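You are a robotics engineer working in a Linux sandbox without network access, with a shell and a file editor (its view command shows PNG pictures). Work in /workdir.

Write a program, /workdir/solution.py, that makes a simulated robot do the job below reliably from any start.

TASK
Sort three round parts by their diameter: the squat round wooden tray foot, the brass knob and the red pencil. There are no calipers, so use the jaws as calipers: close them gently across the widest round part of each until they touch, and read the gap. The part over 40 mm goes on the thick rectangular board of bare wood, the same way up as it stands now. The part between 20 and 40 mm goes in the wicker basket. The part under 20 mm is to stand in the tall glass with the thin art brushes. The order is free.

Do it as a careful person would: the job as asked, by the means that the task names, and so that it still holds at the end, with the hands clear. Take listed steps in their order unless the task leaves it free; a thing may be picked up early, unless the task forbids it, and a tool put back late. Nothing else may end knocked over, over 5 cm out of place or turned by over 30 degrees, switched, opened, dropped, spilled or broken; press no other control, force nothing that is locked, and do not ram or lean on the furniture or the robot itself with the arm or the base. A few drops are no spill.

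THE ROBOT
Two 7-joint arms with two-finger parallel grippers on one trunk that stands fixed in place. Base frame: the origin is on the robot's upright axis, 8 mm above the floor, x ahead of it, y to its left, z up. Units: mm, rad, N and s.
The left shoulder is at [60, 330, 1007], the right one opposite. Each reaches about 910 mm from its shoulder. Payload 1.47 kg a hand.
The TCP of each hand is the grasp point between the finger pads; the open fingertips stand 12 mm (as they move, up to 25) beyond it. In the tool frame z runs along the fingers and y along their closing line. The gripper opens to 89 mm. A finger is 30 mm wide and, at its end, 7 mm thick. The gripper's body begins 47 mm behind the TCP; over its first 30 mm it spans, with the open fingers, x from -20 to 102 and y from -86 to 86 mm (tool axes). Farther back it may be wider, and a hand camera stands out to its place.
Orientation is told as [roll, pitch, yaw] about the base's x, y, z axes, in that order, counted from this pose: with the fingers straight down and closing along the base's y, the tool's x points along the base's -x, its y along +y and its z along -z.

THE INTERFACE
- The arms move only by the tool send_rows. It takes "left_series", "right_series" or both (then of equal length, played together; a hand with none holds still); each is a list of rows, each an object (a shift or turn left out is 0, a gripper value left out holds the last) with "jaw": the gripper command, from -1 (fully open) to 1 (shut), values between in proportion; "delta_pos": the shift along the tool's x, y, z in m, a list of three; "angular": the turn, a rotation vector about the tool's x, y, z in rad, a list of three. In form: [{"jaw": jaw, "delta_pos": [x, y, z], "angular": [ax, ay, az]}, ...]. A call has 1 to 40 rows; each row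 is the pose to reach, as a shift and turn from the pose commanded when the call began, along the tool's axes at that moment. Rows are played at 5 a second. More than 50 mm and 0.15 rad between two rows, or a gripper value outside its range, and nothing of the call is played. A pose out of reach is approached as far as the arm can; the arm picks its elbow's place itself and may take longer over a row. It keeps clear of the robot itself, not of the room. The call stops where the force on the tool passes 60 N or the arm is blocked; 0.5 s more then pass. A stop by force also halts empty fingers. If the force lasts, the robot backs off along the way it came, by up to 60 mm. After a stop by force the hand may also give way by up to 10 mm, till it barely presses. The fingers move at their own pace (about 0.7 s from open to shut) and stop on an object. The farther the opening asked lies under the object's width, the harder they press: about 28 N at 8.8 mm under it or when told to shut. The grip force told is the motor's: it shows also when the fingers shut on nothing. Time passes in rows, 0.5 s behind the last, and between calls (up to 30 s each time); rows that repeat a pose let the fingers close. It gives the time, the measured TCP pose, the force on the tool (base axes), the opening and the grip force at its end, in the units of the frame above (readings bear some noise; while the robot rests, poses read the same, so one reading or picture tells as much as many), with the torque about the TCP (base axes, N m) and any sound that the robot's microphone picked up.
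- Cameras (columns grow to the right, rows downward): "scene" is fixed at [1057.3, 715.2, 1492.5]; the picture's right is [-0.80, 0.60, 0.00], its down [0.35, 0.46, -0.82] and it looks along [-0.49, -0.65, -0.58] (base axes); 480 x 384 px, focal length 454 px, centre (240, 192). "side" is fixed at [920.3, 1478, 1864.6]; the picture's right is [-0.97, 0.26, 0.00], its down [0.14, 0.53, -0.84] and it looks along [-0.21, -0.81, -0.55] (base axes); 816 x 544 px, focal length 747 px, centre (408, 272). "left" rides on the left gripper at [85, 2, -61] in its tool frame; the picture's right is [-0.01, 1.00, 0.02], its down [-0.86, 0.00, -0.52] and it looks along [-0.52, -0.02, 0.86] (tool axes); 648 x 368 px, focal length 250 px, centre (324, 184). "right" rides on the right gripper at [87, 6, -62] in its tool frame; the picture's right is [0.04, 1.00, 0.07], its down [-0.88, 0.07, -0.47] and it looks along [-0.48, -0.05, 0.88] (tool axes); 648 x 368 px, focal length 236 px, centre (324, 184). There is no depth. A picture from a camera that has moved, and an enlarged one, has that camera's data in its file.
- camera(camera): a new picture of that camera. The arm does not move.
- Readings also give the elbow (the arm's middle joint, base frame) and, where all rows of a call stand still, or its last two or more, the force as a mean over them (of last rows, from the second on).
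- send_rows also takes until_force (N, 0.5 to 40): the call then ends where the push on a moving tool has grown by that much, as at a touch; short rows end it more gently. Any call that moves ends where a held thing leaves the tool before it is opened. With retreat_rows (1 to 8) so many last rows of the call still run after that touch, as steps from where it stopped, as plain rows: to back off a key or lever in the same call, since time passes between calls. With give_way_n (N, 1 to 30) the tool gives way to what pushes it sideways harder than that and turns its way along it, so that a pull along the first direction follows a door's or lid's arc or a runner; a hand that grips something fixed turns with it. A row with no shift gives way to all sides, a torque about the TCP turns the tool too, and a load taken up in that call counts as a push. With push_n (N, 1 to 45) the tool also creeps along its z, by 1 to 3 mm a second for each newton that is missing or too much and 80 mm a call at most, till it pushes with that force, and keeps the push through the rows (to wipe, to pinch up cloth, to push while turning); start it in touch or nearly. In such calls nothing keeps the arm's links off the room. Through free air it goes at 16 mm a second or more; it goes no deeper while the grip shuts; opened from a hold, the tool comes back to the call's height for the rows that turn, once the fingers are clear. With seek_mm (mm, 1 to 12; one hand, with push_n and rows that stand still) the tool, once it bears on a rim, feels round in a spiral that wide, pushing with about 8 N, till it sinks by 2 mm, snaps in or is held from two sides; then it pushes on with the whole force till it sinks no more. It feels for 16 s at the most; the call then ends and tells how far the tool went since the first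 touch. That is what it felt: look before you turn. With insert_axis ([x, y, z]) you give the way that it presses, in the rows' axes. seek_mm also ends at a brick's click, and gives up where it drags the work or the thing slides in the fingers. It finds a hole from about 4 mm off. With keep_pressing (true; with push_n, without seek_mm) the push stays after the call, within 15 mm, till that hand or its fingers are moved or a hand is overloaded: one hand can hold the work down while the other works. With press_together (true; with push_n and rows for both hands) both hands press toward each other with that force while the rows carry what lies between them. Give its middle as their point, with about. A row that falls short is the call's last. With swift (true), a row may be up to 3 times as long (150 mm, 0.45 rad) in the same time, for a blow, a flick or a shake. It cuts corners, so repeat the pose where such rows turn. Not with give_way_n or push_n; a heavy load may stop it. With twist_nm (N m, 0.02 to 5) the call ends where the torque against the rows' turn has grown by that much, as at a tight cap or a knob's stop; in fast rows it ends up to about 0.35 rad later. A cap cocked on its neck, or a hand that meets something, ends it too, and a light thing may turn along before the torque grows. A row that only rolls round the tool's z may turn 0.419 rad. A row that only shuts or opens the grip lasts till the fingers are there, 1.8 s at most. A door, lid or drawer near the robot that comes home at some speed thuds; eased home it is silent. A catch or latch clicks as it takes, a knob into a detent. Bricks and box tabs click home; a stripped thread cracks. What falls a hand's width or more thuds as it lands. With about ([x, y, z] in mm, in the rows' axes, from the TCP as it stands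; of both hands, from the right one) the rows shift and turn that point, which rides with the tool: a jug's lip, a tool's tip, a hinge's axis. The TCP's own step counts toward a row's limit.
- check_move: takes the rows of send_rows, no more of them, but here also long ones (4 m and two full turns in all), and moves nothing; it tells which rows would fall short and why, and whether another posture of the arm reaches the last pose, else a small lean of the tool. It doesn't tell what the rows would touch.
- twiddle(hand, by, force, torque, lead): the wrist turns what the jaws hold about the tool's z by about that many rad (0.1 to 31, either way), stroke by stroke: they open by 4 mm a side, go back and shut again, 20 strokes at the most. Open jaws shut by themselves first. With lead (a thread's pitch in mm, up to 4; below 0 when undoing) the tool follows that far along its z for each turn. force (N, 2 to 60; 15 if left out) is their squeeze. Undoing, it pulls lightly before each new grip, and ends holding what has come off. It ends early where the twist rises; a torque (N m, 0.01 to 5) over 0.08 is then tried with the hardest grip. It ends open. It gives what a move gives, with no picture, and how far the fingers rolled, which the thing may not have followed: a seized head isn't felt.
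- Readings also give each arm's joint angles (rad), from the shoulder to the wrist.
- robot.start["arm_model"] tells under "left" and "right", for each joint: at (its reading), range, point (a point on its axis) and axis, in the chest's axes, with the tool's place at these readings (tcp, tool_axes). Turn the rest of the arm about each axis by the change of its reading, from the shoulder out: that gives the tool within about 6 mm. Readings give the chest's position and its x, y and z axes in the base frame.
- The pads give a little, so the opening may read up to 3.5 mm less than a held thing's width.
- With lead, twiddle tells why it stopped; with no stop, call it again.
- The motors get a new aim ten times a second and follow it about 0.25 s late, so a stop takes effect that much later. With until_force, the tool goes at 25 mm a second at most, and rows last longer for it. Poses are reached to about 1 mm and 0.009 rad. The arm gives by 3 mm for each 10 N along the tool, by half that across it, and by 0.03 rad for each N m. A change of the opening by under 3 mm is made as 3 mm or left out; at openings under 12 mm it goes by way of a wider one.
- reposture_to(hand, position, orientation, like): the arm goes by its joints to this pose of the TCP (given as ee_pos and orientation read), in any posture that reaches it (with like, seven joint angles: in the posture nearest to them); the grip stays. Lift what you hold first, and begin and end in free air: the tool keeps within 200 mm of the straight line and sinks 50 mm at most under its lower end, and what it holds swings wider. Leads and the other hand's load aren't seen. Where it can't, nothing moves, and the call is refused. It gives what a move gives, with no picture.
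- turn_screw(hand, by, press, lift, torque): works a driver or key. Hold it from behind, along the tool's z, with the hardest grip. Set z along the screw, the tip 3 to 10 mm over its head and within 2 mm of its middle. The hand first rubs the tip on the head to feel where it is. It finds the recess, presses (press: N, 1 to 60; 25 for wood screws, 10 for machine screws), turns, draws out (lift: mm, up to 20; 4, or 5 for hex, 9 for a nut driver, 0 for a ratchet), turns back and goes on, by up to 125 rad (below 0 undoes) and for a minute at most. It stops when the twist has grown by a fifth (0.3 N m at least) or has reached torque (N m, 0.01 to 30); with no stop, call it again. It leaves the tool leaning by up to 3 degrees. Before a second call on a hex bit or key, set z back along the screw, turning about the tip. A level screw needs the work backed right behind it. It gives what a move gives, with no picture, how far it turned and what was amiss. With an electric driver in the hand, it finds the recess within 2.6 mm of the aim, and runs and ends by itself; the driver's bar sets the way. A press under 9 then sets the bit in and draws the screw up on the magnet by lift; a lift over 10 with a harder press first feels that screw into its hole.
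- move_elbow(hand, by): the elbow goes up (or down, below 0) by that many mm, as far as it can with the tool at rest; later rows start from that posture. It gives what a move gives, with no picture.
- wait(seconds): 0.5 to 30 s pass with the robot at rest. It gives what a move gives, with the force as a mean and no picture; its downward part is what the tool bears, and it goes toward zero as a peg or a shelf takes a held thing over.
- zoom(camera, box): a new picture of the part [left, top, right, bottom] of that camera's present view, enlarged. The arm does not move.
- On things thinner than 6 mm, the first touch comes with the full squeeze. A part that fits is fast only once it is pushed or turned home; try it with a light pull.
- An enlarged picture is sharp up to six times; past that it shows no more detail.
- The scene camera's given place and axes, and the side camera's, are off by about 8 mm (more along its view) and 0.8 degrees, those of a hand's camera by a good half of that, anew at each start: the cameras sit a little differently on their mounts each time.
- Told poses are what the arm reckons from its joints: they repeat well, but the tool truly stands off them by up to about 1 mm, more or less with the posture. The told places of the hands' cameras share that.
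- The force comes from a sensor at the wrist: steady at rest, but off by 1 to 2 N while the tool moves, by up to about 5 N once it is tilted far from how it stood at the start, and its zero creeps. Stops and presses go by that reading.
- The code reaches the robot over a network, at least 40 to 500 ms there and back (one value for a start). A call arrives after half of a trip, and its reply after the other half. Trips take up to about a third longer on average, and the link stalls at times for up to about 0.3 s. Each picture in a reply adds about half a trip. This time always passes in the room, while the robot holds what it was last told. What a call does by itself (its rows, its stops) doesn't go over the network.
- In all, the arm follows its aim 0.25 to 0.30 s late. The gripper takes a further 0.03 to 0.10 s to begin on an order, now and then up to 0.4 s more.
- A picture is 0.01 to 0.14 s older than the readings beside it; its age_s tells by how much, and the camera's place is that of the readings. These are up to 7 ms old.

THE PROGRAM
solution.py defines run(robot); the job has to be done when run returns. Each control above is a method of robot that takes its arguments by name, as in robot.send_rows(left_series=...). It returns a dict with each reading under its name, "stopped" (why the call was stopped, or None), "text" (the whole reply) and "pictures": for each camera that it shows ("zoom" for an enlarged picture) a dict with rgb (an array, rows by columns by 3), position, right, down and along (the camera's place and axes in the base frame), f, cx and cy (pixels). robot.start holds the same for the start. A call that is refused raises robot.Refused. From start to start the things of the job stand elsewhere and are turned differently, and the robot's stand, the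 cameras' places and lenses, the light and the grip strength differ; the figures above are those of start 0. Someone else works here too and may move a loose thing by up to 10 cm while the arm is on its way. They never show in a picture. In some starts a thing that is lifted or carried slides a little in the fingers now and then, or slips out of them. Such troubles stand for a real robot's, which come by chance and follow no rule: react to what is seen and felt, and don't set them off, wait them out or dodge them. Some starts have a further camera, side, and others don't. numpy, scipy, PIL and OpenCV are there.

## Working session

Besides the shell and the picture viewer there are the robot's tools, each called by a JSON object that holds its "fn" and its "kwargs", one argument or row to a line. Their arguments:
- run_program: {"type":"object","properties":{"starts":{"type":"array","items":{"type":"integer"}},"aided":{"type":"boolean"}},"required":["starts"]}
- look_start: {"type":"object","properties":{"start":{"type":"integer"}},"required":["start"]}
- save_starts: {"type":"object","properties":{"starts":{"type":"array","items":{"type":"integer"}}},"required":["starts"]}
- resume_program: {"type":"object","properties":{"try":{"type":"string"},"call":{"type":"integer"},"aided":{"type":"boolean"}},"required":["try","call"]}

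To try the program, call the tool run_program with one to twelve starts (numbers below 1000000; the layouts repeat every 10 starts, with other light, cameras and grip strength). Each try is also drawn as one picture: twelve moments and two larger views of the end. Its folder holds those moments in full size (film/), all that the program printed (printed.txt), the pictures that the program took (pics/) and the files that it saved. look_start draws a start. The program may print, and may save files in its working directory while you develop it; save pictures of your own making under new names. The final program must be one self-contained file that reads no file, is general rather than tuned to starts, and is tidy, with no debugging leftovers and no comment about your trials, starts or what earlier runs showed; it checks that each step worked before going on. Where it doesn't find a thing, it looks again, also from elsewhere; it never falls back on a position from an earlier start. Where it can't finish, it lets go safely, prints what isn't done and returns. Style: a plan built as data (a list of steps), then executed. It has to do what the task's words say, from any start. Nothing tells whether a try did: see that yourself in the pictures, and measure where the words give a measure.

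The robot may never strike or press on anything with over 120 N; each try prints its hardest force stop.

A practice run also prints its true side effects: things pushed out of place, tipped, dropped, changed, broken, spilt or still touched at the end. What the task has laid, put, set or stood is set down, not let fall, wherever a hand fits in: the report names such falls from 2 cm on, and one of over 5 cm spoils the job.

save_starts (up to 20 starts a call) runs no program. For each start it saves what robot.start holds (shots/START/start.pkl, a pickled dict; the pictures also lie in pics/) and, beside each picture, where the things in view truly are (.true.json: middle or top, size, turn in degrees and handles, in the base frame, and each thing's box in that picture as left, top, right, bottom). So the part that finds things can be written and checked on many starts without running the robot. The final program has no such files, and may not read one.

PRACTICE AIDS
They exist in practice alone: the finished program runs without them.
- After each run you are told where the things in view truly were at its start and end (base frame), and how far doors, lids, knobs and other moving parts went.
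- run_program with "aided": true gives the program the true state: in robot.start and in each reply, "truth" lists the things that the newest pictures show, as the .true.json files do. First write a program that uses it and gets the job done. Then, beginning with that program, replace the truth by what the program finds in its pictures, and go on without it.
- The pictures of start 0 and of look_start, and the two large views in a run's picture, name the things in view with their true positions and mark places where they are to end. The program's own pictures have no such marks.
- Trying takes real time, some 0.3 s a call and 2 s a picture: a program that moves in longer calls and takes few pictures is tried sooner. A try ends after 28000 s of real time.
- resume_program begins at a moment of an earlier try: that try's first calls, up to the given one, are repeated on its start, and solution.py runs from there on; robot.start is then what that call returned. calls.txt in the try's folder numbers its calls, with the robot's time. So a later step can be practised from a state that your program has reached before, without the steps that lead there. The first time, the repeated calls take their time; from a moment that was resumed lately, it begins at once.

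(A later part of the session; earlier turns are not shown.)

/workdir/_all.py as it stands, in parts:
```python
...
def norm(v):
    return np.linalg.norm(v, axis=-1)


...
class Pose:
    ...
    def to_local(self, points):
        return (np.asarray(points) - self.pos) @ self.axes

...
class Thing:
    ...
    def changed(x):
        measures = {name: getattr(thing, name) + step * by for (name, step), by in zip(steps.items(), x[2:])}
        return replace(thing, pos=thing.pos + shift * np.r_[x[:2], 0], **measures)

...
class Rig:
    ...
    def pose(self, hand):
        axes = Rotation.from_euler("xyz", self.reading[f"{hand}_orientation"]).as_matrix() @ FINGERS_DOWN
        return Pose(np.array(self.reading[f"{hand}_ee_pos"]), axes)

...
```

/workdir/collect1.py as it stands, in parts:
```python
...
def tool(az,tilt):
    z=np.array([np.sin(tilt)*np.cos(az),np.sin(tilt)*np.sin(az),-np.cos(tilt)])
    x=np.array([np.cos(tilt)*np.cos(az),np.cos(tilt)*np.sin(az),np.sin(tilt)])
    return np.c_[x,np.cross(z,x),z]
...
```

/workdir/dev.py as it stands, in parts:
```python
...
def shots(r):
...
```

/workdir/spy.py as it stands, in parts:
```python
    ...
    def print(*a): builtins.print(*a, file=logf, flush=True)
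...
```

{"fn": "run_program", "kwargs": {
  "starts": [1,2,3,4,5,6,7,8,9,10,11,12],
  "aided": true
}}

```text
start 1: the program ran to its end; ended at 248 s after 117 calls; force stops 0; side effects: none; picture: runs/007_start1/film.png
truly, at the start (base frame, mm): wooden tray foot middle [552.0, 27.0, 810.0], turned -101.0 degrees; sample board middle [799.0, 21.0, 806.0], turned -96.0 degrees; spare drawer knob middle [577.0, 86.0, 811.0], turned -139.0 degrees; wicker basket middle [611.0, -417.0, 846.0], turned -88.0 degrees; pencil middle [706.0, 141.0, 801.0], turned -85.0 degrees; tall glass middle [602.0, -166.0, 876.0], turned 145.0 degrees; art brush middle [580.0, -171.0, 930.0], turned -165.0 degrees; art brush middle [581.0, -159.0, 930.0], turned 163.0 degrees; art brush middle [591.0, -186.0, 930.0], turned -116.0 degrees; art brush middle [604.0, -186.0, 928.0], turned -121.0 degrees
truly, at the end (base frame, mm): wooden tray foot middle [799.0, 22.0, 828.0], turned -26.0 degrees; sample board middle [799.0, 21.0, 806.0], turned -96.0 degrees; spare drawer knob middle [548.0, 28.0, 811.0], turned -140.0 degrees; wicker basket middle [616.0, -431.0, 846.0], turned -88.0 degrees; pencil middle [610.0, -170.0, 898.0], turned 89.0 degrees; tall glass middle [602.0, -166.0, 876.0], turned 145.0 degrees; art brush middle [591.0, -186.0, 930.0], turned -116.0 degrees; art brush middle [604.0, -186.0, 928.0], turned -122.0 degrees

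start 2: the program ran to its end; ended at 213 s after 107 calls; force stops 0; side effects: none; picture: runs/007_start2/film.png
truly, at the start (base frame, mm): wooden tray foot middle [516.0, -83.0, 804.0], turned -105.0 degrees; sample board middle [762.0, 69.0, 800.0], turned -94.0 degrees; spare drawer knob middle [523.0, 74.0, 805.0], turned -40.0 degrees; wicker basket middle [580.0, -378.0, 838.0], turned -82.0 degrees; pencil middle [725.0, 226.0, 795.0], turned -1.0 degrees; tall glass middle [642.0, 107.0, 871.0], turned -68.0 degrees; art brush middle [651.0, 126.0, 924.0], turned 26.0 degrees; art brush middle [662.0, 119.0, 926.0], turned 30.0 degrees; art brush middle [656.0, 90.0, 926.0], turned -50.0 degrees
truly, at the end (base frame, mm): wooden tray foot middle [761.0, 70.0, 822.0], turned -89.0 degrees; sample board middle [762.0, 69.0, 800.0], turned -94.0 degrees; spare drawer knob middle [580.0, -377.0, 812.0], turned -85.0 degrees; wicker basket middle [580.0, -378.0, 838.0], turned -82.0 degrees; pencil middle [637.0, 115.0, 893.0], turned -123.0 degrees; tall glass middle [642.0, 107.0, 871.0], turned -68.0 degrees

start 3: the program ran to its end; ended at 197 s after 106 calls; force stops 0; side effects: none; picture: runs/007_start3/film.png
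truly, at the start (base frame, mm): wooden tray foot middle [558.0, 94.0, 797.0], turned 29.0 degrees; sample board middle [780.0, 102.0, 793.0], turned -89.0 degrees; spare drawer knob middle [642.0, 29.0, 798.0], turned -165.0 degrees; wicker basket middle [677.0, -346.0, 827.0], turned 87.0 degrees; pencil middle [539.0, 326.0, 788.0], turned 109.0 degrees; tall glass middle [659.0, 145.0, 860.0], turned -43.0 degrees; art brush middle [659.0, 165.0, 910.0], turned 51.0 degrees; art brush middle [672.0, 163.0, 912.0], turned 55.0 degrees; art brush middle [678.0, 136.0, 912.0], turned -24.0 degrees; art brush middle [681.0, 148.0, 912.0], turned 8.0 degrees
truly, at the end (base frame, mm): wooden tray foot middle [677.0, -349.0, 804.0], turned -16.0 degrees; sample board middle [780.0, 102.0, 793.0], turned -89.0 degrees; spare drawer knob middle [679.0, -346.0, 831.0], turned 165.0 degrees; wicker basket middle [677.0, -346.0, 827.0], turned 87.0 degrees; pencil middle [652.0, 150.0, 882.0], turned 88.0 degrees; tall glass middle [659.0, 145.0, 860.0], turned -43.0 degrees

start 4: the program ran to its end; ended at 233 s after 108 calls; force stops 0; side effects: none; picture: runs/007_start4/film.png
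truly, at the start (base frame, mm): wooden tray foot middle [543.0, 33.0, 809.0], turned 151.0 degrees; sample board middle [768.0, 221.0, 805.0], turned -84.0 degrees; spare drawer knob middle [570.0, 199.0, 809.0], turned 160.0 degrees; wicker basket middle [695.0, -365.0, 842.0], turned -48.0 degrees; pencil middle [566.0, 325.0, 800.0], turned -14.0 degrees; tall glass middle [652.0, -47.0, 871.0], turned -180.0 degrees; art brush middle [632.0, -54.0, 923.0], turned -161.0 degrees; art brush middle [638.0, -64.0, 923.0], turned -130.0 degrees; art brush middle [655.0, -69.0, 923.0], turned -83.0 degrees; art brush middle [666.0, -62.0, 921.0], turned -86.0 degrees
truly, at the end (base frame, mm): wooden tray foot middle [631.0, 131.0, 809.0], turned 162.0 degrees; sample board middle [769.0, 208.0, 805.0], turned -84.0 degrees; spare drawer knob middle [718.0, -409.0, 816.0], turned 112.0 degrees; wicker basket middle [695.0, -357.0, 842.0], turned -48.0 degrees; pencil middle [661.0, -45.0, 892.0], turned 125.0 degrees; tall glass middle [652.0, -47.0, 871.0], turned -180.0 degrees

start 5: the program ran to its end; ended at 196 s after 106 calls; force stops 0; side effects: none; picture: runs/007_start5/film.png
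truly, at the start (base frame, mm): wooden tray foot middle [526.0, 41.0, 802.0], turned 6.0 degrees; sample board middle [774.0, 79.0, 798.0], turned -91.0 degrees; spare drawer knob middle [531.0, 141.0, 802.0], turned -166.0 degrees; wicker basket middle [660.0, -320.0, 833.0], turned -91.0 degrees; pencil middle [606.0, 303.0, 793.0], turned 26.0 degrees; tall glass middle [555.0, -105.0, 864.0], turned 174.0 degrees; art brush middle [534.0, -109.0, 915.0], turned -168.0 degrees; art brush middle [539.0, -120.0, 915.0], turned -136.0 degrees; art brush middle [556.0, -127.0, 915.0], turned -88.0 degrees; art brush middle [567.0, -121.0, 913.0], turned -91.0 degrees
truly, at the end (base frame, mm): wooden tray foot middle [664.0, 78.0, 803.0], turned 28.0 degrees; sample board middle [774.0, 78.0, 798.0], turned -91.0 degrees; spare drawer knob middle [660.0, -321.0, 809.0], turned 149.0 degrees; wicker basket middle [660.0, -320.0, 833.0], turned -91.0 degrees; pencil middle [604.0, 302.0, 793.0], turned 27.0 degrees; tall glass middle [555.0, -105.0, 864.0], turned 174.0 degrees
truly, parts that move: dryer fan turns from 0 (shut) to 360 (open) degrees: -0 at the start, -0 to -0 on the way, -0 at the end

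start 6: the program ran to its end; ended at 185 s after 91 calls; force stops 0; side effects: none; picture: runs/007_start6/film.png
truly, at the start (base frame, mm): wooden tray foot middle [595.0, 184.0, 800.0], turned 168.0 degrees; sample board middle [828.0, 89.0, 796.0], turned -96.0 degrees; spare drawer knob middle [676.0, 88.0, 800.0], turned 67.0 degrees; wicker basket middle [642.0, -465.0, 836.0], turned 2.0 degrees; pencil middle [758.0, 355.0, 791.0], turned -168.0 degrees; tall glass middle [577.0, 56.0, 865.0], turned -96.0 degrees; art brush middle [581.0, 34.0, 918.0], turned -78.0 degrees; art brush middle [592.0, 39.0, 918.0], turned -46.0 degrees; art brush middle [593.0, 68.0, 916.0], turned -2.0 degrees; art brush middle [600.0, 56.0, 918.0], turned 2.0 degrees
truly, at the end (base frame, mm): wooden tray foot middle [686.0, 181.0, 800.0], turned 165.0 degrees; sample board middle [824.0, 77.0, 796.0], turned -94.0 degrees; spare drawer knob middle [676.0, 88.0, 800.0], turned 67.0 degrees; wicker basket middle [642.0, -465.0, 836.0], turned 2.0 degrees; pencil middle [557.0, 61.0, 891.0], turned 176.0 degrees; tall glass middle [577.0, 56.0, 865.0], turned -96.0 degrees
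no grip knob

start 7: the program ran to its end; ended at 198 s after 113 calls; force stops 0; side effects: none; picture: runs/007_start7/film.png
truly, at the start (base frame, mm): wooden tray foot middle [615.0, 125.0, 793.0], turned -170.0 degrees; sample board middle [761.0, 177.0, 789.0], turned -89.0 degrees; spare drawer knob middle [524.0, 196.0, 795.0], turned -98.0 degrees; wicker basket middle [672.0, -302.0, 823.0], turned -174.0 degrees; pencil middle [659.0, 300.0, 784.0], turned 82.0 degrees; tall glass middle [651.0, -8.0, 857.0], turned 74.0 degrees; art brush middle [629.0, -4.0, 909.0], turned 171.0 degrees; art brush middle [633.0, -17.0, 907.0], turned 168.0 degrees; art brush middle [639.0, 11.0, 909.0], turned 124.0 degrees; art brush middle [651.0, 14.0, 909.0], turned 92.0 degrees
truly, at the end (base frame, mm): wooden tray foot middle [761.0, 178.0, 811.0], turned -155.0 degrees; sample board middle [761.0, 177.0, 789.0], turned -89.0 degrees; spare drawer knob middle [569.0, 170.0, 795.0], turned -96.0 degrees; wicker basket middle [673.0, -316.0, 823.0], turned -174.0 degrees; pencil middle [669.0, -17.0, 882.0], turned 142.0 degrees; tall glass middle [651.0, -8.0, 857.0], turned 74.0 degrees

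start 8: the program ran to its end; ended at 201 s after 105 calls; force stops 0; side effects: none; picture: runs/007_start8/film.png
truly, at the start (base frame, mm): wooden tray foot middle [656.0, 49.0, 796.0], turned 103.0 degrees; sample board middle [795.0, 235.0, 792.0], turned 83.0 degrees; spare drawer knob middle [569.0, 182.0, 796.0], turned -57.0 degrees; wicker basket middle [727.0, -367.0, 827.0], turned 91.0 degrees; pencil middle [615.0, 253.0, 787.0], turned -11.0 degrees; tall glass middle [579.0, -40.0, 863.0], turned 70.0 degrees; art brush middle [556.0, -35.0, 918.0], turned 168.0 degrees; art brush middle [560.0, -48.0, 917.0], turned 164.0 degrees; art brush middle [567.0, -20.0, 918.0], turned 121.0 degrees; art brush middle [580.0, -17.0, 919.0], turned 89.0 degrees
truly, at the end (base frame, mm): wooden tray foot middle [796.0, 234.0, 814.0], turned 133.0 degrees; sample board middle [795.0, 235.0, 792.0], turned 83.0 degrees; spare drawer knob middle [730.0, -367.0, 803.0], turned -102.0 degrees; wicker basket middle [727.0, -367.0, 827.0], turned 91.0 degrees; pencil middle [577.0, -49.0, 886.0], turned 15.0 degrees; tall glass middle [579.0, -40.0, 863.0], turned 70.0 degrees

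start 9: the program ran to its end; ended at 212 s after 105 calls; force stops 0; side effects: none; picture: runs/007_start9/film.png
truly, at the start (base frame, mm): wooden tray foot middle [736.0, 50.0, 798.0], turned -84.0 degrees; sample board middle [838.0, 36.0, 794.0], turned -97.0 degrees; spare drawer knob middle [669.0, 143.0, 799.0], turned -151.0 degrees; wicker basket middle [634.0, -461.0, 830.0], turned -21.0 degrees; pencil middle [688.0, 265.0, 789.0], turned 0.0 degrees; tall glass middle [692.0, -97.0, 865.0], turned -161.0 degrees; art brush middle [674.0, -110.0, 920.0], turned -143.0 degrees; art brush middle [684.0, -118.0, 920.0], turned -111.0 degrees; art brush middle [703.0, -118.0, 920.0], turned -64.0 degrees; art brush middle [711.0, -107.0, 918.0], turned -67.0 degrees
truly, at the end (base frame, mm): wooden tray foot middle [818.0, 42.0, 816.0], turned -98.0 degrees; sample board middle [838.0, 36.0, 794.0], turned -97.0 degrees; spare drawer knob middle [633.0, -460.0, 806.0], turned 164.0 degrees; wicker basket middle [634.0, -461.0, 830.0], turned -21.0 degrees; pencil middle [707.0, -91.0, 891.0], turned 166.0 degrees; tall glass middle [692.0, -97.0, 865.0], turned -161.0 degrees

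start 10: the program ran to its end; ended at 190 s after 107 calls; force stops 0; side effects: none; picture: runs/007_start10/film.png
truly, at the start (base frame, mm): wooden tray foot middle [629.0, 223.0, 795.0], turned -133.0 degrees; sample board middle [802.0, 234.0, 791.0], turned -86.0 degrees; spare drawer knob middle [560.0, 122.0, 796.0], turned -33.0 degrees; wicker basket middle [708.0, -203.0, 830.0], turned -176.0 degrees; pencil middle [547.0, 388.0, 786.0], turned 94.0 degrees; tall glass middle [669.0, 144.0, 853.0], turned -107.0 degrees; art brush middle [669.0, 124.0, 902.0], turned -89.0 degrees; art brush middle [680.0, 127.0, 902.0], turned -57.0 degrees; art brush middle [686.0, 152.0, 900.0], turned -13.0 degrees; art brush middle [690.0, 140.0, 902.0], turned -10.0 degrees
truly, at the end (base frame, mm): wooden tray foot middle [800.0, 235.0, 813.0], turned -41.0 degrees; sample board middle [802.0, 234.0, 791.0], turned -86.0 degrees; spare drawer knob middle [709.0, -201.0, 804.0], turned -62.0 degrees; wicker basket middle [708.0, -203.0, 830.0], turned -176.0 degrees; pencil middle [546.0, 386.0, 786.0], turned 94.0 degrees; tall glass middle [669.0, 144.0, 853.0], turned -107.0 degrees

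start 11: the program ran to its end; ended at 241 s after 124 calls; force stops 0; side effects: none; picture: runs/007_start11/film.png
truly, at the start (base frame, mm): wooden tray foot middle [552.0, 27.0, 810.0], turned -101.0 degrees; sample board middle [799.0, 21.0, 806.0], turned -96.0 degrees; spare drawer knob middle [577.0, 86.0, 811.0], turned -139.0 degrees; wicker basket middle [611.0, -417.0, 846.0], turned -88.0 degrees; pencil middle [706.0, 141.0, 801.0], turned -85.0 degrees; tall glass middle [602.0, -166.0, 876.0], turned 145.0 degrees; art brush middle [580.0, -171.0, 930.0], turned -165.0 degrees; art brush middle [581.0, -159.0, 930.0], turned 163.0 degrees; art brush middle [591.0, -186.0, 930.0], turned -116.0 degrees; art brush middle [604.0, -186.0, 928.0], turned -121.0 degrees
truly, at the end (base frame, mm): wooden tray foot middle [573.0, -22.0, 810.0], turned -104.0 degrees; sample board middle [799.0, 21.0, 806.0], turned -96.0 degrees; spare drawer knob middle [613.0, -418.0, 818.0], turned 175.0 degrees; wicker basket middle [611.0, -417.0, 846.0], turned -88.0 degrees; pencil middle [616.0, -151.0, 902.0], turned -124.0 degrees; tall glass middle [602.0, -166.0, 876.0], turned 145.0 degrees; art brush middle [591.0, -186.0, 930.0], turned -116.0 degrees

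start 12: the program ran to its end; ended at 236 s after 120 calls; force stops 0; side effects: none; picture: runs/007_start12/film.png
truly, at the start (base frame, mm): wooden tray foot middle [516.0, -83.0, 804.0], turned -105.0 degrees; sample board middle [762.0, 69.0, 800.0], turned -94.0 degrees; spare drawer knob middle [523.0, 74.0, 805.0], turned -40.0 degrees; wicker basket middle [580.0, -378.0, 838.0], turned -82.0 degrees; pencil middle [725.0, 226.0, 795.0], turned -1.0 degrees; tall glass middle [642.0, 107.0, 871.0], turned -68.0 degrees
truly, at the end (base frame, mm): wooden tray foot middle [527.0, -181.0, 804.0], turned -114.0 degrees; sample board middle [768.0, 66.0, 800.0], turned -94.0 degrees; spare drawer knob middle [582.0, -376.0, 812.0], turned -85.0 degrees; wicker basket middle [580.0, -378.0, 838.0], turned -82.0 degrees; pencil middle [638.0, 114.0, 893.0], turned -113.0 degrees; tall glass middle [642.0, 107.0, 871.0], turned -68.0 degrees
```

```bash
cd /workdir; cat > tr.py <<'E'
from dev import *
for r in sys.argv[1:]:
    V,P=shots(r); print('==',r); last={}; ev=[]
    for i,v in enumerate(V):
        for n,t in v.truth.items():
            c=np.array(t['centre']); loc=v.tool.to_local(c); held=norm(loc)<(110 if n=='pencil' else 35) and n in('foot','knob','pencil')
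            if n in last and not held and norm(c-last[n])>4: ev.append((v.call,'v%d %s moved to %s by %s'%(i,n,c,c-last[n])))
            elif held and n+'h' in last and norm(loc-last[n+'h'])>2: ev.append((v.call,'v%d %s slid %s -> %s'%(i,n,last[n+'h'].round(),loc.round())))
            if held: last[n+'h']=loc
            last[n]=c
    for n,t in P['texts']:
        x=[l for l in t.splitlines() if not re.match(r'(time|left|right|chest)[_ :]',l) and 'changed by as much' not in l]
        if x: ev.append((n,' | '.join(x)[:260]))
    for e in sorted(ev): print('  ',*e)
E
python tr.py s1 s2 s3 s4 s5 s6 s7 s8 s9 s10 s11 s12
```

```text
== s1
   72 v17 knob moved to [548.  28. 811.] by [-29. -58.   0.]
   84 v21 basket moved to [ 616. -431.  846.] by [  5. -14.   0.]
   101 v23 pencil slid [ 29.  -1. 102.] -> [52.  0. 54.]
   115 v27 pencil moved to [ 610. -170.  898.] by [ -2.  -9. -21.]
== s2
   105 v27 pencil moved to [637. 115. 893.] by [  6.  12. -18.]
== s3
   92 v23 pencil slid [-15.   1. 107.] -> [29.  1. 71.]
   104 v27 pencil moved to [652. 150. 882.] by [ -1.  16. -18.]
== s4
   36 stopped in row 9 (left hand): the held thing left the tool; the commanded pose is now the measured one
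   37 v13 foot moved to [631. 131. 809.] by [ 88.  99. -54.]
   43 v15 board moved to [769. 208. 805.] by [  1. -13.   0.]
   69 heard: thud | stopped in row 20 (right hand): the held thing left the tool; the commanded pose is now the measured one
   70 v19 knob moved to [ 719. -417.  816.] by [ 148. -615.  -48.]
   76 v21 basket moved to [ 695. -357.  842.] by [0. 8. 1.]
   76 v21 knob moved to [ 718. -409.  816.] by [-1.  8.  0.]
   100 v25 pencil slid [31. -2. 75.] -> [30.  0. 75.]
   106 v27 pencil moved to [661. -45. 892.] by [  5.  -8. -15.]
== s5
   30 stopped in row 2 (left hand): the held thing left the tool; the commanded pose is now the measured one
   37 stopped in row 11 (left hand): the held thing left the tool; the commanded pose is now the measured one
   38 v13 foot moved to [664.  78. 803.] by [137.  36. -54.]
   94 stopped in row 5 (right hand): the held thing left the tool; the commanded pose is now the measured one
   95 v24 pencil slid [28. -0. 74.] -> [-13.  -1. 105.]
== s6
   18 v10 foot moved to [658. 182. 800.] by [63. -2.  0.]
   45 v11 foot moved to [686. 181. 800.] by [28. -1.  0.]
   57 v15 board moved to [824.  77. 796.] by [ -4. -12.   0.]
   75 v17 pencil slid [-11.  -2. 109.] -> [30. -0. 76.]
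   89 v21 pencil moved to [557.  61. 891.] by [ -9.   1. -14.]
== s7
   30 stopped in row 2 (left hand): the held thing left the tool; the commanded pose is now the measured one
   48 v16 knob moved to [567. 169. 795.] by [ 43. -27.   0.]
   82 v21 basket moved to [ 673. -316.  823.] by [  1. -14.   0.]
   99 v23 pencil slid [ 12.   2. 108.] -> [43.  1. 63.]
   111 v27 pencil moved to [669. -17. 882.] by [  8.  -6. -18.]
== s8
   91 v23 pencil slid [ 75. -17.  45.] -> [36. -0. 80.]
   103 v27 pencil moved to [577. -49. 886.] by [-14.  -4. -16.]
== s9
   103 v27 pencil moved to [707. -91. 891.] by [ 15.  -5. -15.]
== s10
   93 v23 pencil slid [-14.   1. 107.] -> [27.  0. 71.]
   95 stopped in row 6 (left hand): the held thing left the tool; the commanded pose is now the measured one
   96 v24 pencil slid [27.  0. 71.] -> [-15.   0. 105.]
== s11
   18 v10 foot moved to [574. -18. 810.] by [ 22. -45.   0.]
   42 v11 foot moved to [573. -22. 810.] by [-1. -4.  0.]
   122 v27 pencil moved to [ 616. -151.  902.] by [  5.   7. -12.]
== s12
   18 v10 foot moved to [ 526. -171.  804.] by [ 10. -88.   0.]
   44 v11 foot moved to [ 527. -181.  804.] by [  1. -10.   0.]
   56 v15 board moved to [768.  66. 800.] by [ 6. -3.  0.]
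   118 v27 pencil moved to [638. 114. 893.] by [  3.   9. -17.]
```

```bash
cd /workdir; cat > lg.sh <<'E'
d=$(ls -d /workdir/runs/*_start$1 | tail -1)
sed 's/ q \[[^]]*\]//; s/  */ /g; s/the force on the tool changed.*/TOUCH/; s/; the commanded pose.*//' $d/log.txt | awk -v a=$2 -v b=$3 '{ if ($1 ~ /^[0-9]+$/) n=$1; if (n>=a && n<=b) print }' | cut -c1-${4:-170}
E
echo s5; sh lg.sh 5 27 38;  sh lg.sh 5 84 95; echo s7; sh lg.sh 7 27 33; echo s10; sh lg.sh 10 84 96; echo s4;  sh lg.sh 4 27 37; sh lg.sh 4 59 70; cat runs/007_start5/printed.txt; for s in 1 2 3 8 9 12; do echo s$s; sh lg.sh $s 0 200 | awk '$2=="send" && $4==2 {for(i=1;i<=NF;i++) if($i=="w"){w=$(i+1); g=$(i+3)}; if (g>0.6) printf "(%s %s) ", pw" "pg" -> "w,g; pw=w; pg=g}'; echo; done
```

```text
s5
 27 send l 2 t57 [523.7 42.8 819.4] F [ 0.1 -0.2 -0.4] w 53.9 g 0.0 
 28 send l 2 t58 [523.6 42.8 819.4] F [ 0. -0.3 -0.4] w 50.8 g 0.0 
 29 send l 2 t59 [523.6 42.8 819.4] F [ 0.1 -0.3 -0.4] w 46.8 g 0.1 
 30 send l 2 t60 [523.6 42.7 819.7] F [ 0.1 -0.3 -0.3] w 45.6 g 3.3 stopped in row 2 (left hand): the held thing left the tool
 31 send l 2 t62 [523.6 42.7 819.8] F [ 0.1 -0.3 -0.1] w 45.6 g 17.8 
 view 11 left
 33 send l 2 t63 [523.6 42.8 819.9] F [ 0.1 -0.3 -0.2] w 45.0 g 23.1 
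 34 send l 6 t65 [523.8 43.1 874.6] F [-0.1 -0.3 -0.9] w 45.0 g 23.3 
 view 12 left
drop [771.2 78.9 837.2] 0.0
 37 send l 15 t68 [725.1 72.6 877.3] F [ 0. -0.2 0.2] w 0.0 g 18.6 stopped in row 11 (left hand): the held thing left the tool
 view 13 left
 84 send r 2 t158 [539.7 268.8 819.1] F [ 0.1 0.1 -0.3] w 26.4 g 0.0 
 85 send r 2 t159 [539.8 268.3 819.1] F [ 0. -0.1 -0.3] w 22.3 g 0.0 
 86 send r 2 t160 [539.8 268.3 819.1] F [ 0. -0.1 -0.2] w 19.2 g 0.0 
 87 send r 2 t161 [539.9 268.3 819.1] F [-0.1 0.1 -0.3] w 16.4 g 0.0 
 88 send r 2 t162 [539.9 268.4 819.1] F [ 0. -0.1 -0.2] w 13.3 g 0.2 
 89 send r 2 t163 [539.8 268.4 819.1] F [-0.1 0. -0.3] w 10.5 g 0.0 
 90 send r 2 t164 [539.9 268.3 819.1] F [-0.2 0.1 -0.3] w 7.8 g 0.1 
 91 send r 2 t166 [539.9 268.3 819.1] F [ 0. 0.1 -0.3] w 7.8 g 18.9 
 view 23 right
 93 send r 2 t167 [539.9 268.3 819.1] F [-0.2 0. -0.3] w 7.8 g 18.0 
 94 send r 6 t168 [539.6 268.5 870.3] F [-0.1 -0.3 0.1] w 0.0 g 20.7 stopped in row 5 (right hand): the held thing left the tool
 view 24 right
drop [545.9 -76.8 967. ] 12
s7
 27 send l 2 t56 [613.6 127.2 810.1] F [0.5 0.2 0.2] w 52.7 g 0.1 
 28 send l 2 t57 [613.6 127.3 810.1] F [0.3 0.3 0.1] w 49.9 g 0.1 
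 29 send l 2 t58 [613.6 127.2 810.1] F [ 0.3 -0.2 0.1] w 46.8 g 0.1 
 30 send l 2 t60 [613.7 127.1 810.4] F [0.3 0.3 0.2] w 45.6 g 18.0 stopped in row 2 (left hand): the held thing left the tool
 view 11 left
 32 send l 2 t61 [613.7 127.2 810.4] F [0.4 0.3 0.2] w 45.6 g 27.0 
 33 send l 6 t63 [613.5 127.4 865.2] F [0.2 0.1 0. ] w 45.6 g 26.8 
 view 12 left
drop [758.8 178.8 826.2] 0.0
s10
 84 wait l 0 t151 [550.7 316.2 809.4] F [-0.1 -0.4 -0.3] w 25.5 g 0.2 
 84 wait r 0 t151 [ 440.3 -519.2 1202. ] F [ 0. 0.3 -0.3] w 88.8 g 0.1 
 85 send l 2 t152 [550.7 316.3 810.7] F [-0.3 -0.5 -0.8] w 25.5 g 0.1 
 86 send l 2 t153 [550.7 316.4 810.7] F [-0.2 -0.6 -0.9] w 22.7 g 0.0 
 87 send l 2 t154 [550.7 316.3 810.7] F [-0.2 -0.7 -0.9] w 19.6 g 0.0 
 88 send l 2 t155 [550.7 316.4 810.7] F [-0.1 -0.5 -0.9] w 16.8 g 0.0 
 89 send l 2 t156 [550.7 316.4 810.7] F [-0.3 -0.7 -0.7] w 13.7 g 0.1 
 90 send l 2 t157 [550.7 316.4 810.7] F [-0.3 -0.5 -0.9] w 9.2 g 0.1 
 91 send l 2 t159 [550.7 316.4 810.7] F [-0.2 -0.5 -0.9] w 7.3 g 0.3 
 92 send l 2 t160 [550.7 316.4 810.7] F [-0.1 -0.6 -0.9] w 7.3 g 22.1 
 view 23 left
 94 send l 2 t161 [550.7 316.4 810.7] F [-0.3 -0.7 -0.8] w 7.3 g 22.1 
 95 send l 6 t163 [550.6 315.8 865.2] F [ 0. -0.5 -0.9] w 0.0 g 20.5 stopped in row 6 (left hand): the held thing left the tool
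 view 24 left
drop [651.8 167.9 950.6] 12
s4
 27 send l 2 t66 [539.9 32. 824. ] F [ 0. -0.5 0.2] w 50.8 g 0.0 
 28 send l 2 t67 [539.9 32.1 824. ] F [ 0.1 -0.2 0.4] w 46.9 g 0.1 
 29 send l 2 t68 [539.9 32. 824. ] F [ 0.2 -0.5 0.3] w 45.5 g 2.7 
 30 send l 2 t70 [539.8 32. 824.1] F [ 0. -0.4 0.5] w 45.5 g 17.4 
 view 11 left
 32 send l 2 t72 [539.8 32. 824.2] F [ 0.3 -0.3 0.5] w 45.5 g 27.3 
 33 send l 6 t74 [539.6 32.4 879. ] F [ 0.1 -0.4 -0.1] w 45.5 g 27.2 
 view 12 left
drop [766.4 220.5 841. ] 0.0
 36 send l 15 t77 [682.9 148.9 881. ] F [ 0.4 -0.8 0.8] w 0.0 g 22.6 stopped in row 9 (left hand): the held thing left the tool
 view 13 left
 59 send r 2 t128 [567.8 196.7 829.4] F [-0.1 -0.2 0.4] w 38.1 g 0.1 
 60 send r 2 t129 [567.8 196.7 829.4] F [-0.2 -0.3 0.1] w 33.9 g 0.1 
 61 send r 2 t130 [567.8 196.7 829.4] F [-0.2 -0.3 0.1] w 31.1 g 0.4 
 62 send r 2 t132 [567.8 196.7 829.5] F [-0.2 -0.3 0. ] w 31.1 g 16.8 
 view 17 right
 64 send r 2 t134 [567.8 196.7 829.5] F [-0.2 -0.1 0.3] w 31.1 g 27.3 
 65 send r 6 t136 [567.9 197.1 884.6] F [-0.1 -0.1 0. ] w 31.1 g 27.3 
 view 18 right
drop [ 693.4 -364.1 836.1] 0.0
 68 send r 24 t143 [ 629.8 -82.3 1147.2] F [-0.3 -0.4 -0.2] w 31.1 g 27.5 
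 69 send r 24 t147 [ 695. -363.6 972.5] F [-0.2 0.1 -0.4] w 0.0 g 22.3 stopped in row 20 (right hand): the held thing left the tool
 view 19 right
s1
(46.8 0.0 -> 45.6 16.7) (45.6 16.7 -> 45.6 27.5) (4.4 0.1 -> 0.0 22.3) (0.0 22.3 -> 0.0 22.9) (10.0 0.1 -> 8.0 20.2) (8.0 20.2 -> 8.0 20.4) 
s2
(45.9 0.0 -> 45.5 20.0) (45.5 20.0 -> 45.5 24.4) (31.7 0.1 -> 29.7 2.9) (29.7 2.9 -> 29.7 17.8) (29.7 17.8 -> 29.7 24.2) (9.6 0.0 -> 7.9 17.8) (7.9 17.8 -> 7.9 18.4) 
s3
(46.0 0.1 -> 45.1 17.8) (45.1 17.8 -> 45.1 27.3) (32.8 0.1 -> 30.4 1.2) (30.4 1.2 -> 30.4 16.0) (30.4 16.0 -> 29.6 25.6) (10.1 0.1 -> 7.6 3.6) (7.6 3.6 -> 7.6 22.1) (7.6 22.1 -> 7.6 22.0) 
s8
(48.6 0.0 -> 45.5 1.0) (45.5 1.0 -> 45.5 16.4) (45.5 16.4 -> 44.8 25.1) (30.1 0.0 -> 29.7 16.0) (29.7 16.0 -> 29.7 27.1) (10.1 0.0 -> 8.4 21.0) (8.4 21.0 -> 8.4 20.8) 
s9
(46.8 0.1 -> 45.6 27.1) (45.6 27.1 -> 45.6 27.3) (30.0 0.0 -> 29.1 15.9) (29.1 15.9 -> 28.4 26.4) (9.2 0.0 -> 8.0 20.5) (8.0 20.5 -> 8.0 21.0) 
s12
(2.4 0.2 -> 0.0 22.8) (31.9 0.1 -> 29.5 0.9) (29.5 0.9 -> 29.5 15.7) (29.5 15.7 -> 29.5 27.1) (10.0 0.0 -> 7.9 21.0) (7.9 21.0 -> 7.9 20.7) 
```

```bash
cd /workdir; python - <<'E'
from dev import *
for r in ['s0','s1','s2','s3','s4','s5','s6','s7','s8','s9','s10','s11','s12']:
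    V,P=shots(r); out=r
    for i0,n in ((11,'foot'),(17,'knob'),(23,'pencil')):
        if r=='s6' and n=='pencil': i0=17
        L=[V[i].tool.to_local(V[i].truth[n]['centre']) for i in range(i0,i0+3) if n in V[i].truth]
        out+='  | '+n+' '+' '.join(str((l-L[0]).round(0)[[0,2]]) for l in L[1:])
    print(out)
print(V[12].truth['foot'],V[25].truth['pencil'],V[20].truth['knob'])
E
```

```text
s0  | foot [ 0. -0.] [0. 0.]  | knob [-1. -0.] [-0. -1.]  | pencil [-1. -0.] [0. 1.]
s1  | foot [-1. -1.] [-1.  0.]  | knob [-11.  54.] [103.  70.]  | pencil [-0.  0.] [1. 0.]
s2  | foot [-0. -0.] [ 1. -0.]  | knob [0. 0.] [0. 0.]  | pencil [ 0. -1.] [-0.  0.]
s3  | foot [-1. -0.] [-0.  0.]  | knob [ 0. -1.] [ 0. -1.]  | pencil [1. 0.] [ 0. -0.]
s4  | foot [0. 1.] [-65.  45.]  | knob [0. 0.] [ -7. 138.]  | pencil [-0.  0.] [-2.  0.]
s5  | foot [0. 1.] [-80.  30.]  | knob [ 0. -1.] [ 0. -0.]  | pencil [-41.  31.] [414. -12.]
s6  | foot [-22.  51.] [-231.  -34.]  | knob [-43.  35.] [160. 375.]  | pencil [0. 1.] [0. 1.]
s7  | foot [-0. -0.] [-0. -0.]  | knob [-12.  54.] [-123.   11.]  | pencil [-0. -0.] [ 1. -1.]
s8  | foot [0. 0.] [ 0. -0.]  | knob [-0.  0.] [-0.  0.]  | pencil [-1. -0.] [-0. -0.]
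s9  | foot [ 0. -0.] [-1. -0.]  | knob [ 1. -1.] [ 1. -1.]  | pencil [-1.  0.] [0. 0.]
s10  | foot [-1. -0.] [-0. -2.]  | knob [ 0. -1.] [ 1. -1.]  | pencil [-42.  34.] [356.  22.]
s11  | foot [-12.  54.] [90. 68.]  | knob [-0.  0.] [-0.  1.]  | pencil [-0.  0.] [-1.  0.]
s12  | foot [-38.  41.] [-240. -139.]  | knob [-0.  1.] [-1. -0.]  | pencil [0. 0.] [ 1. -0.]
{'name': 'wooden tray foot', 'centre': [527.0, -181.0, 804.0], 'size': [46.0, 46.0, 26.0], 'yaw': -114.0, 'tilt': 0, 'foot_top_z': [791.0, 817.0]} {'name': 'pencil', 'centre': [633.0, 104.0, 1066.0], 'size': [184.0, 8.0, 8.0], 'yaw': -82.0, 'tilt': 90, 'foot_top_z': [974.0, 1158.0]} {'name': 'spare drawer knob', 'centre': [582.0, -376.0, 812.0], 'size': [30.0, 30.0, 27.0], 'yaw': -85.0, 'tilt': 0, 'foot_top_z': [798.0, 825.0]}
```

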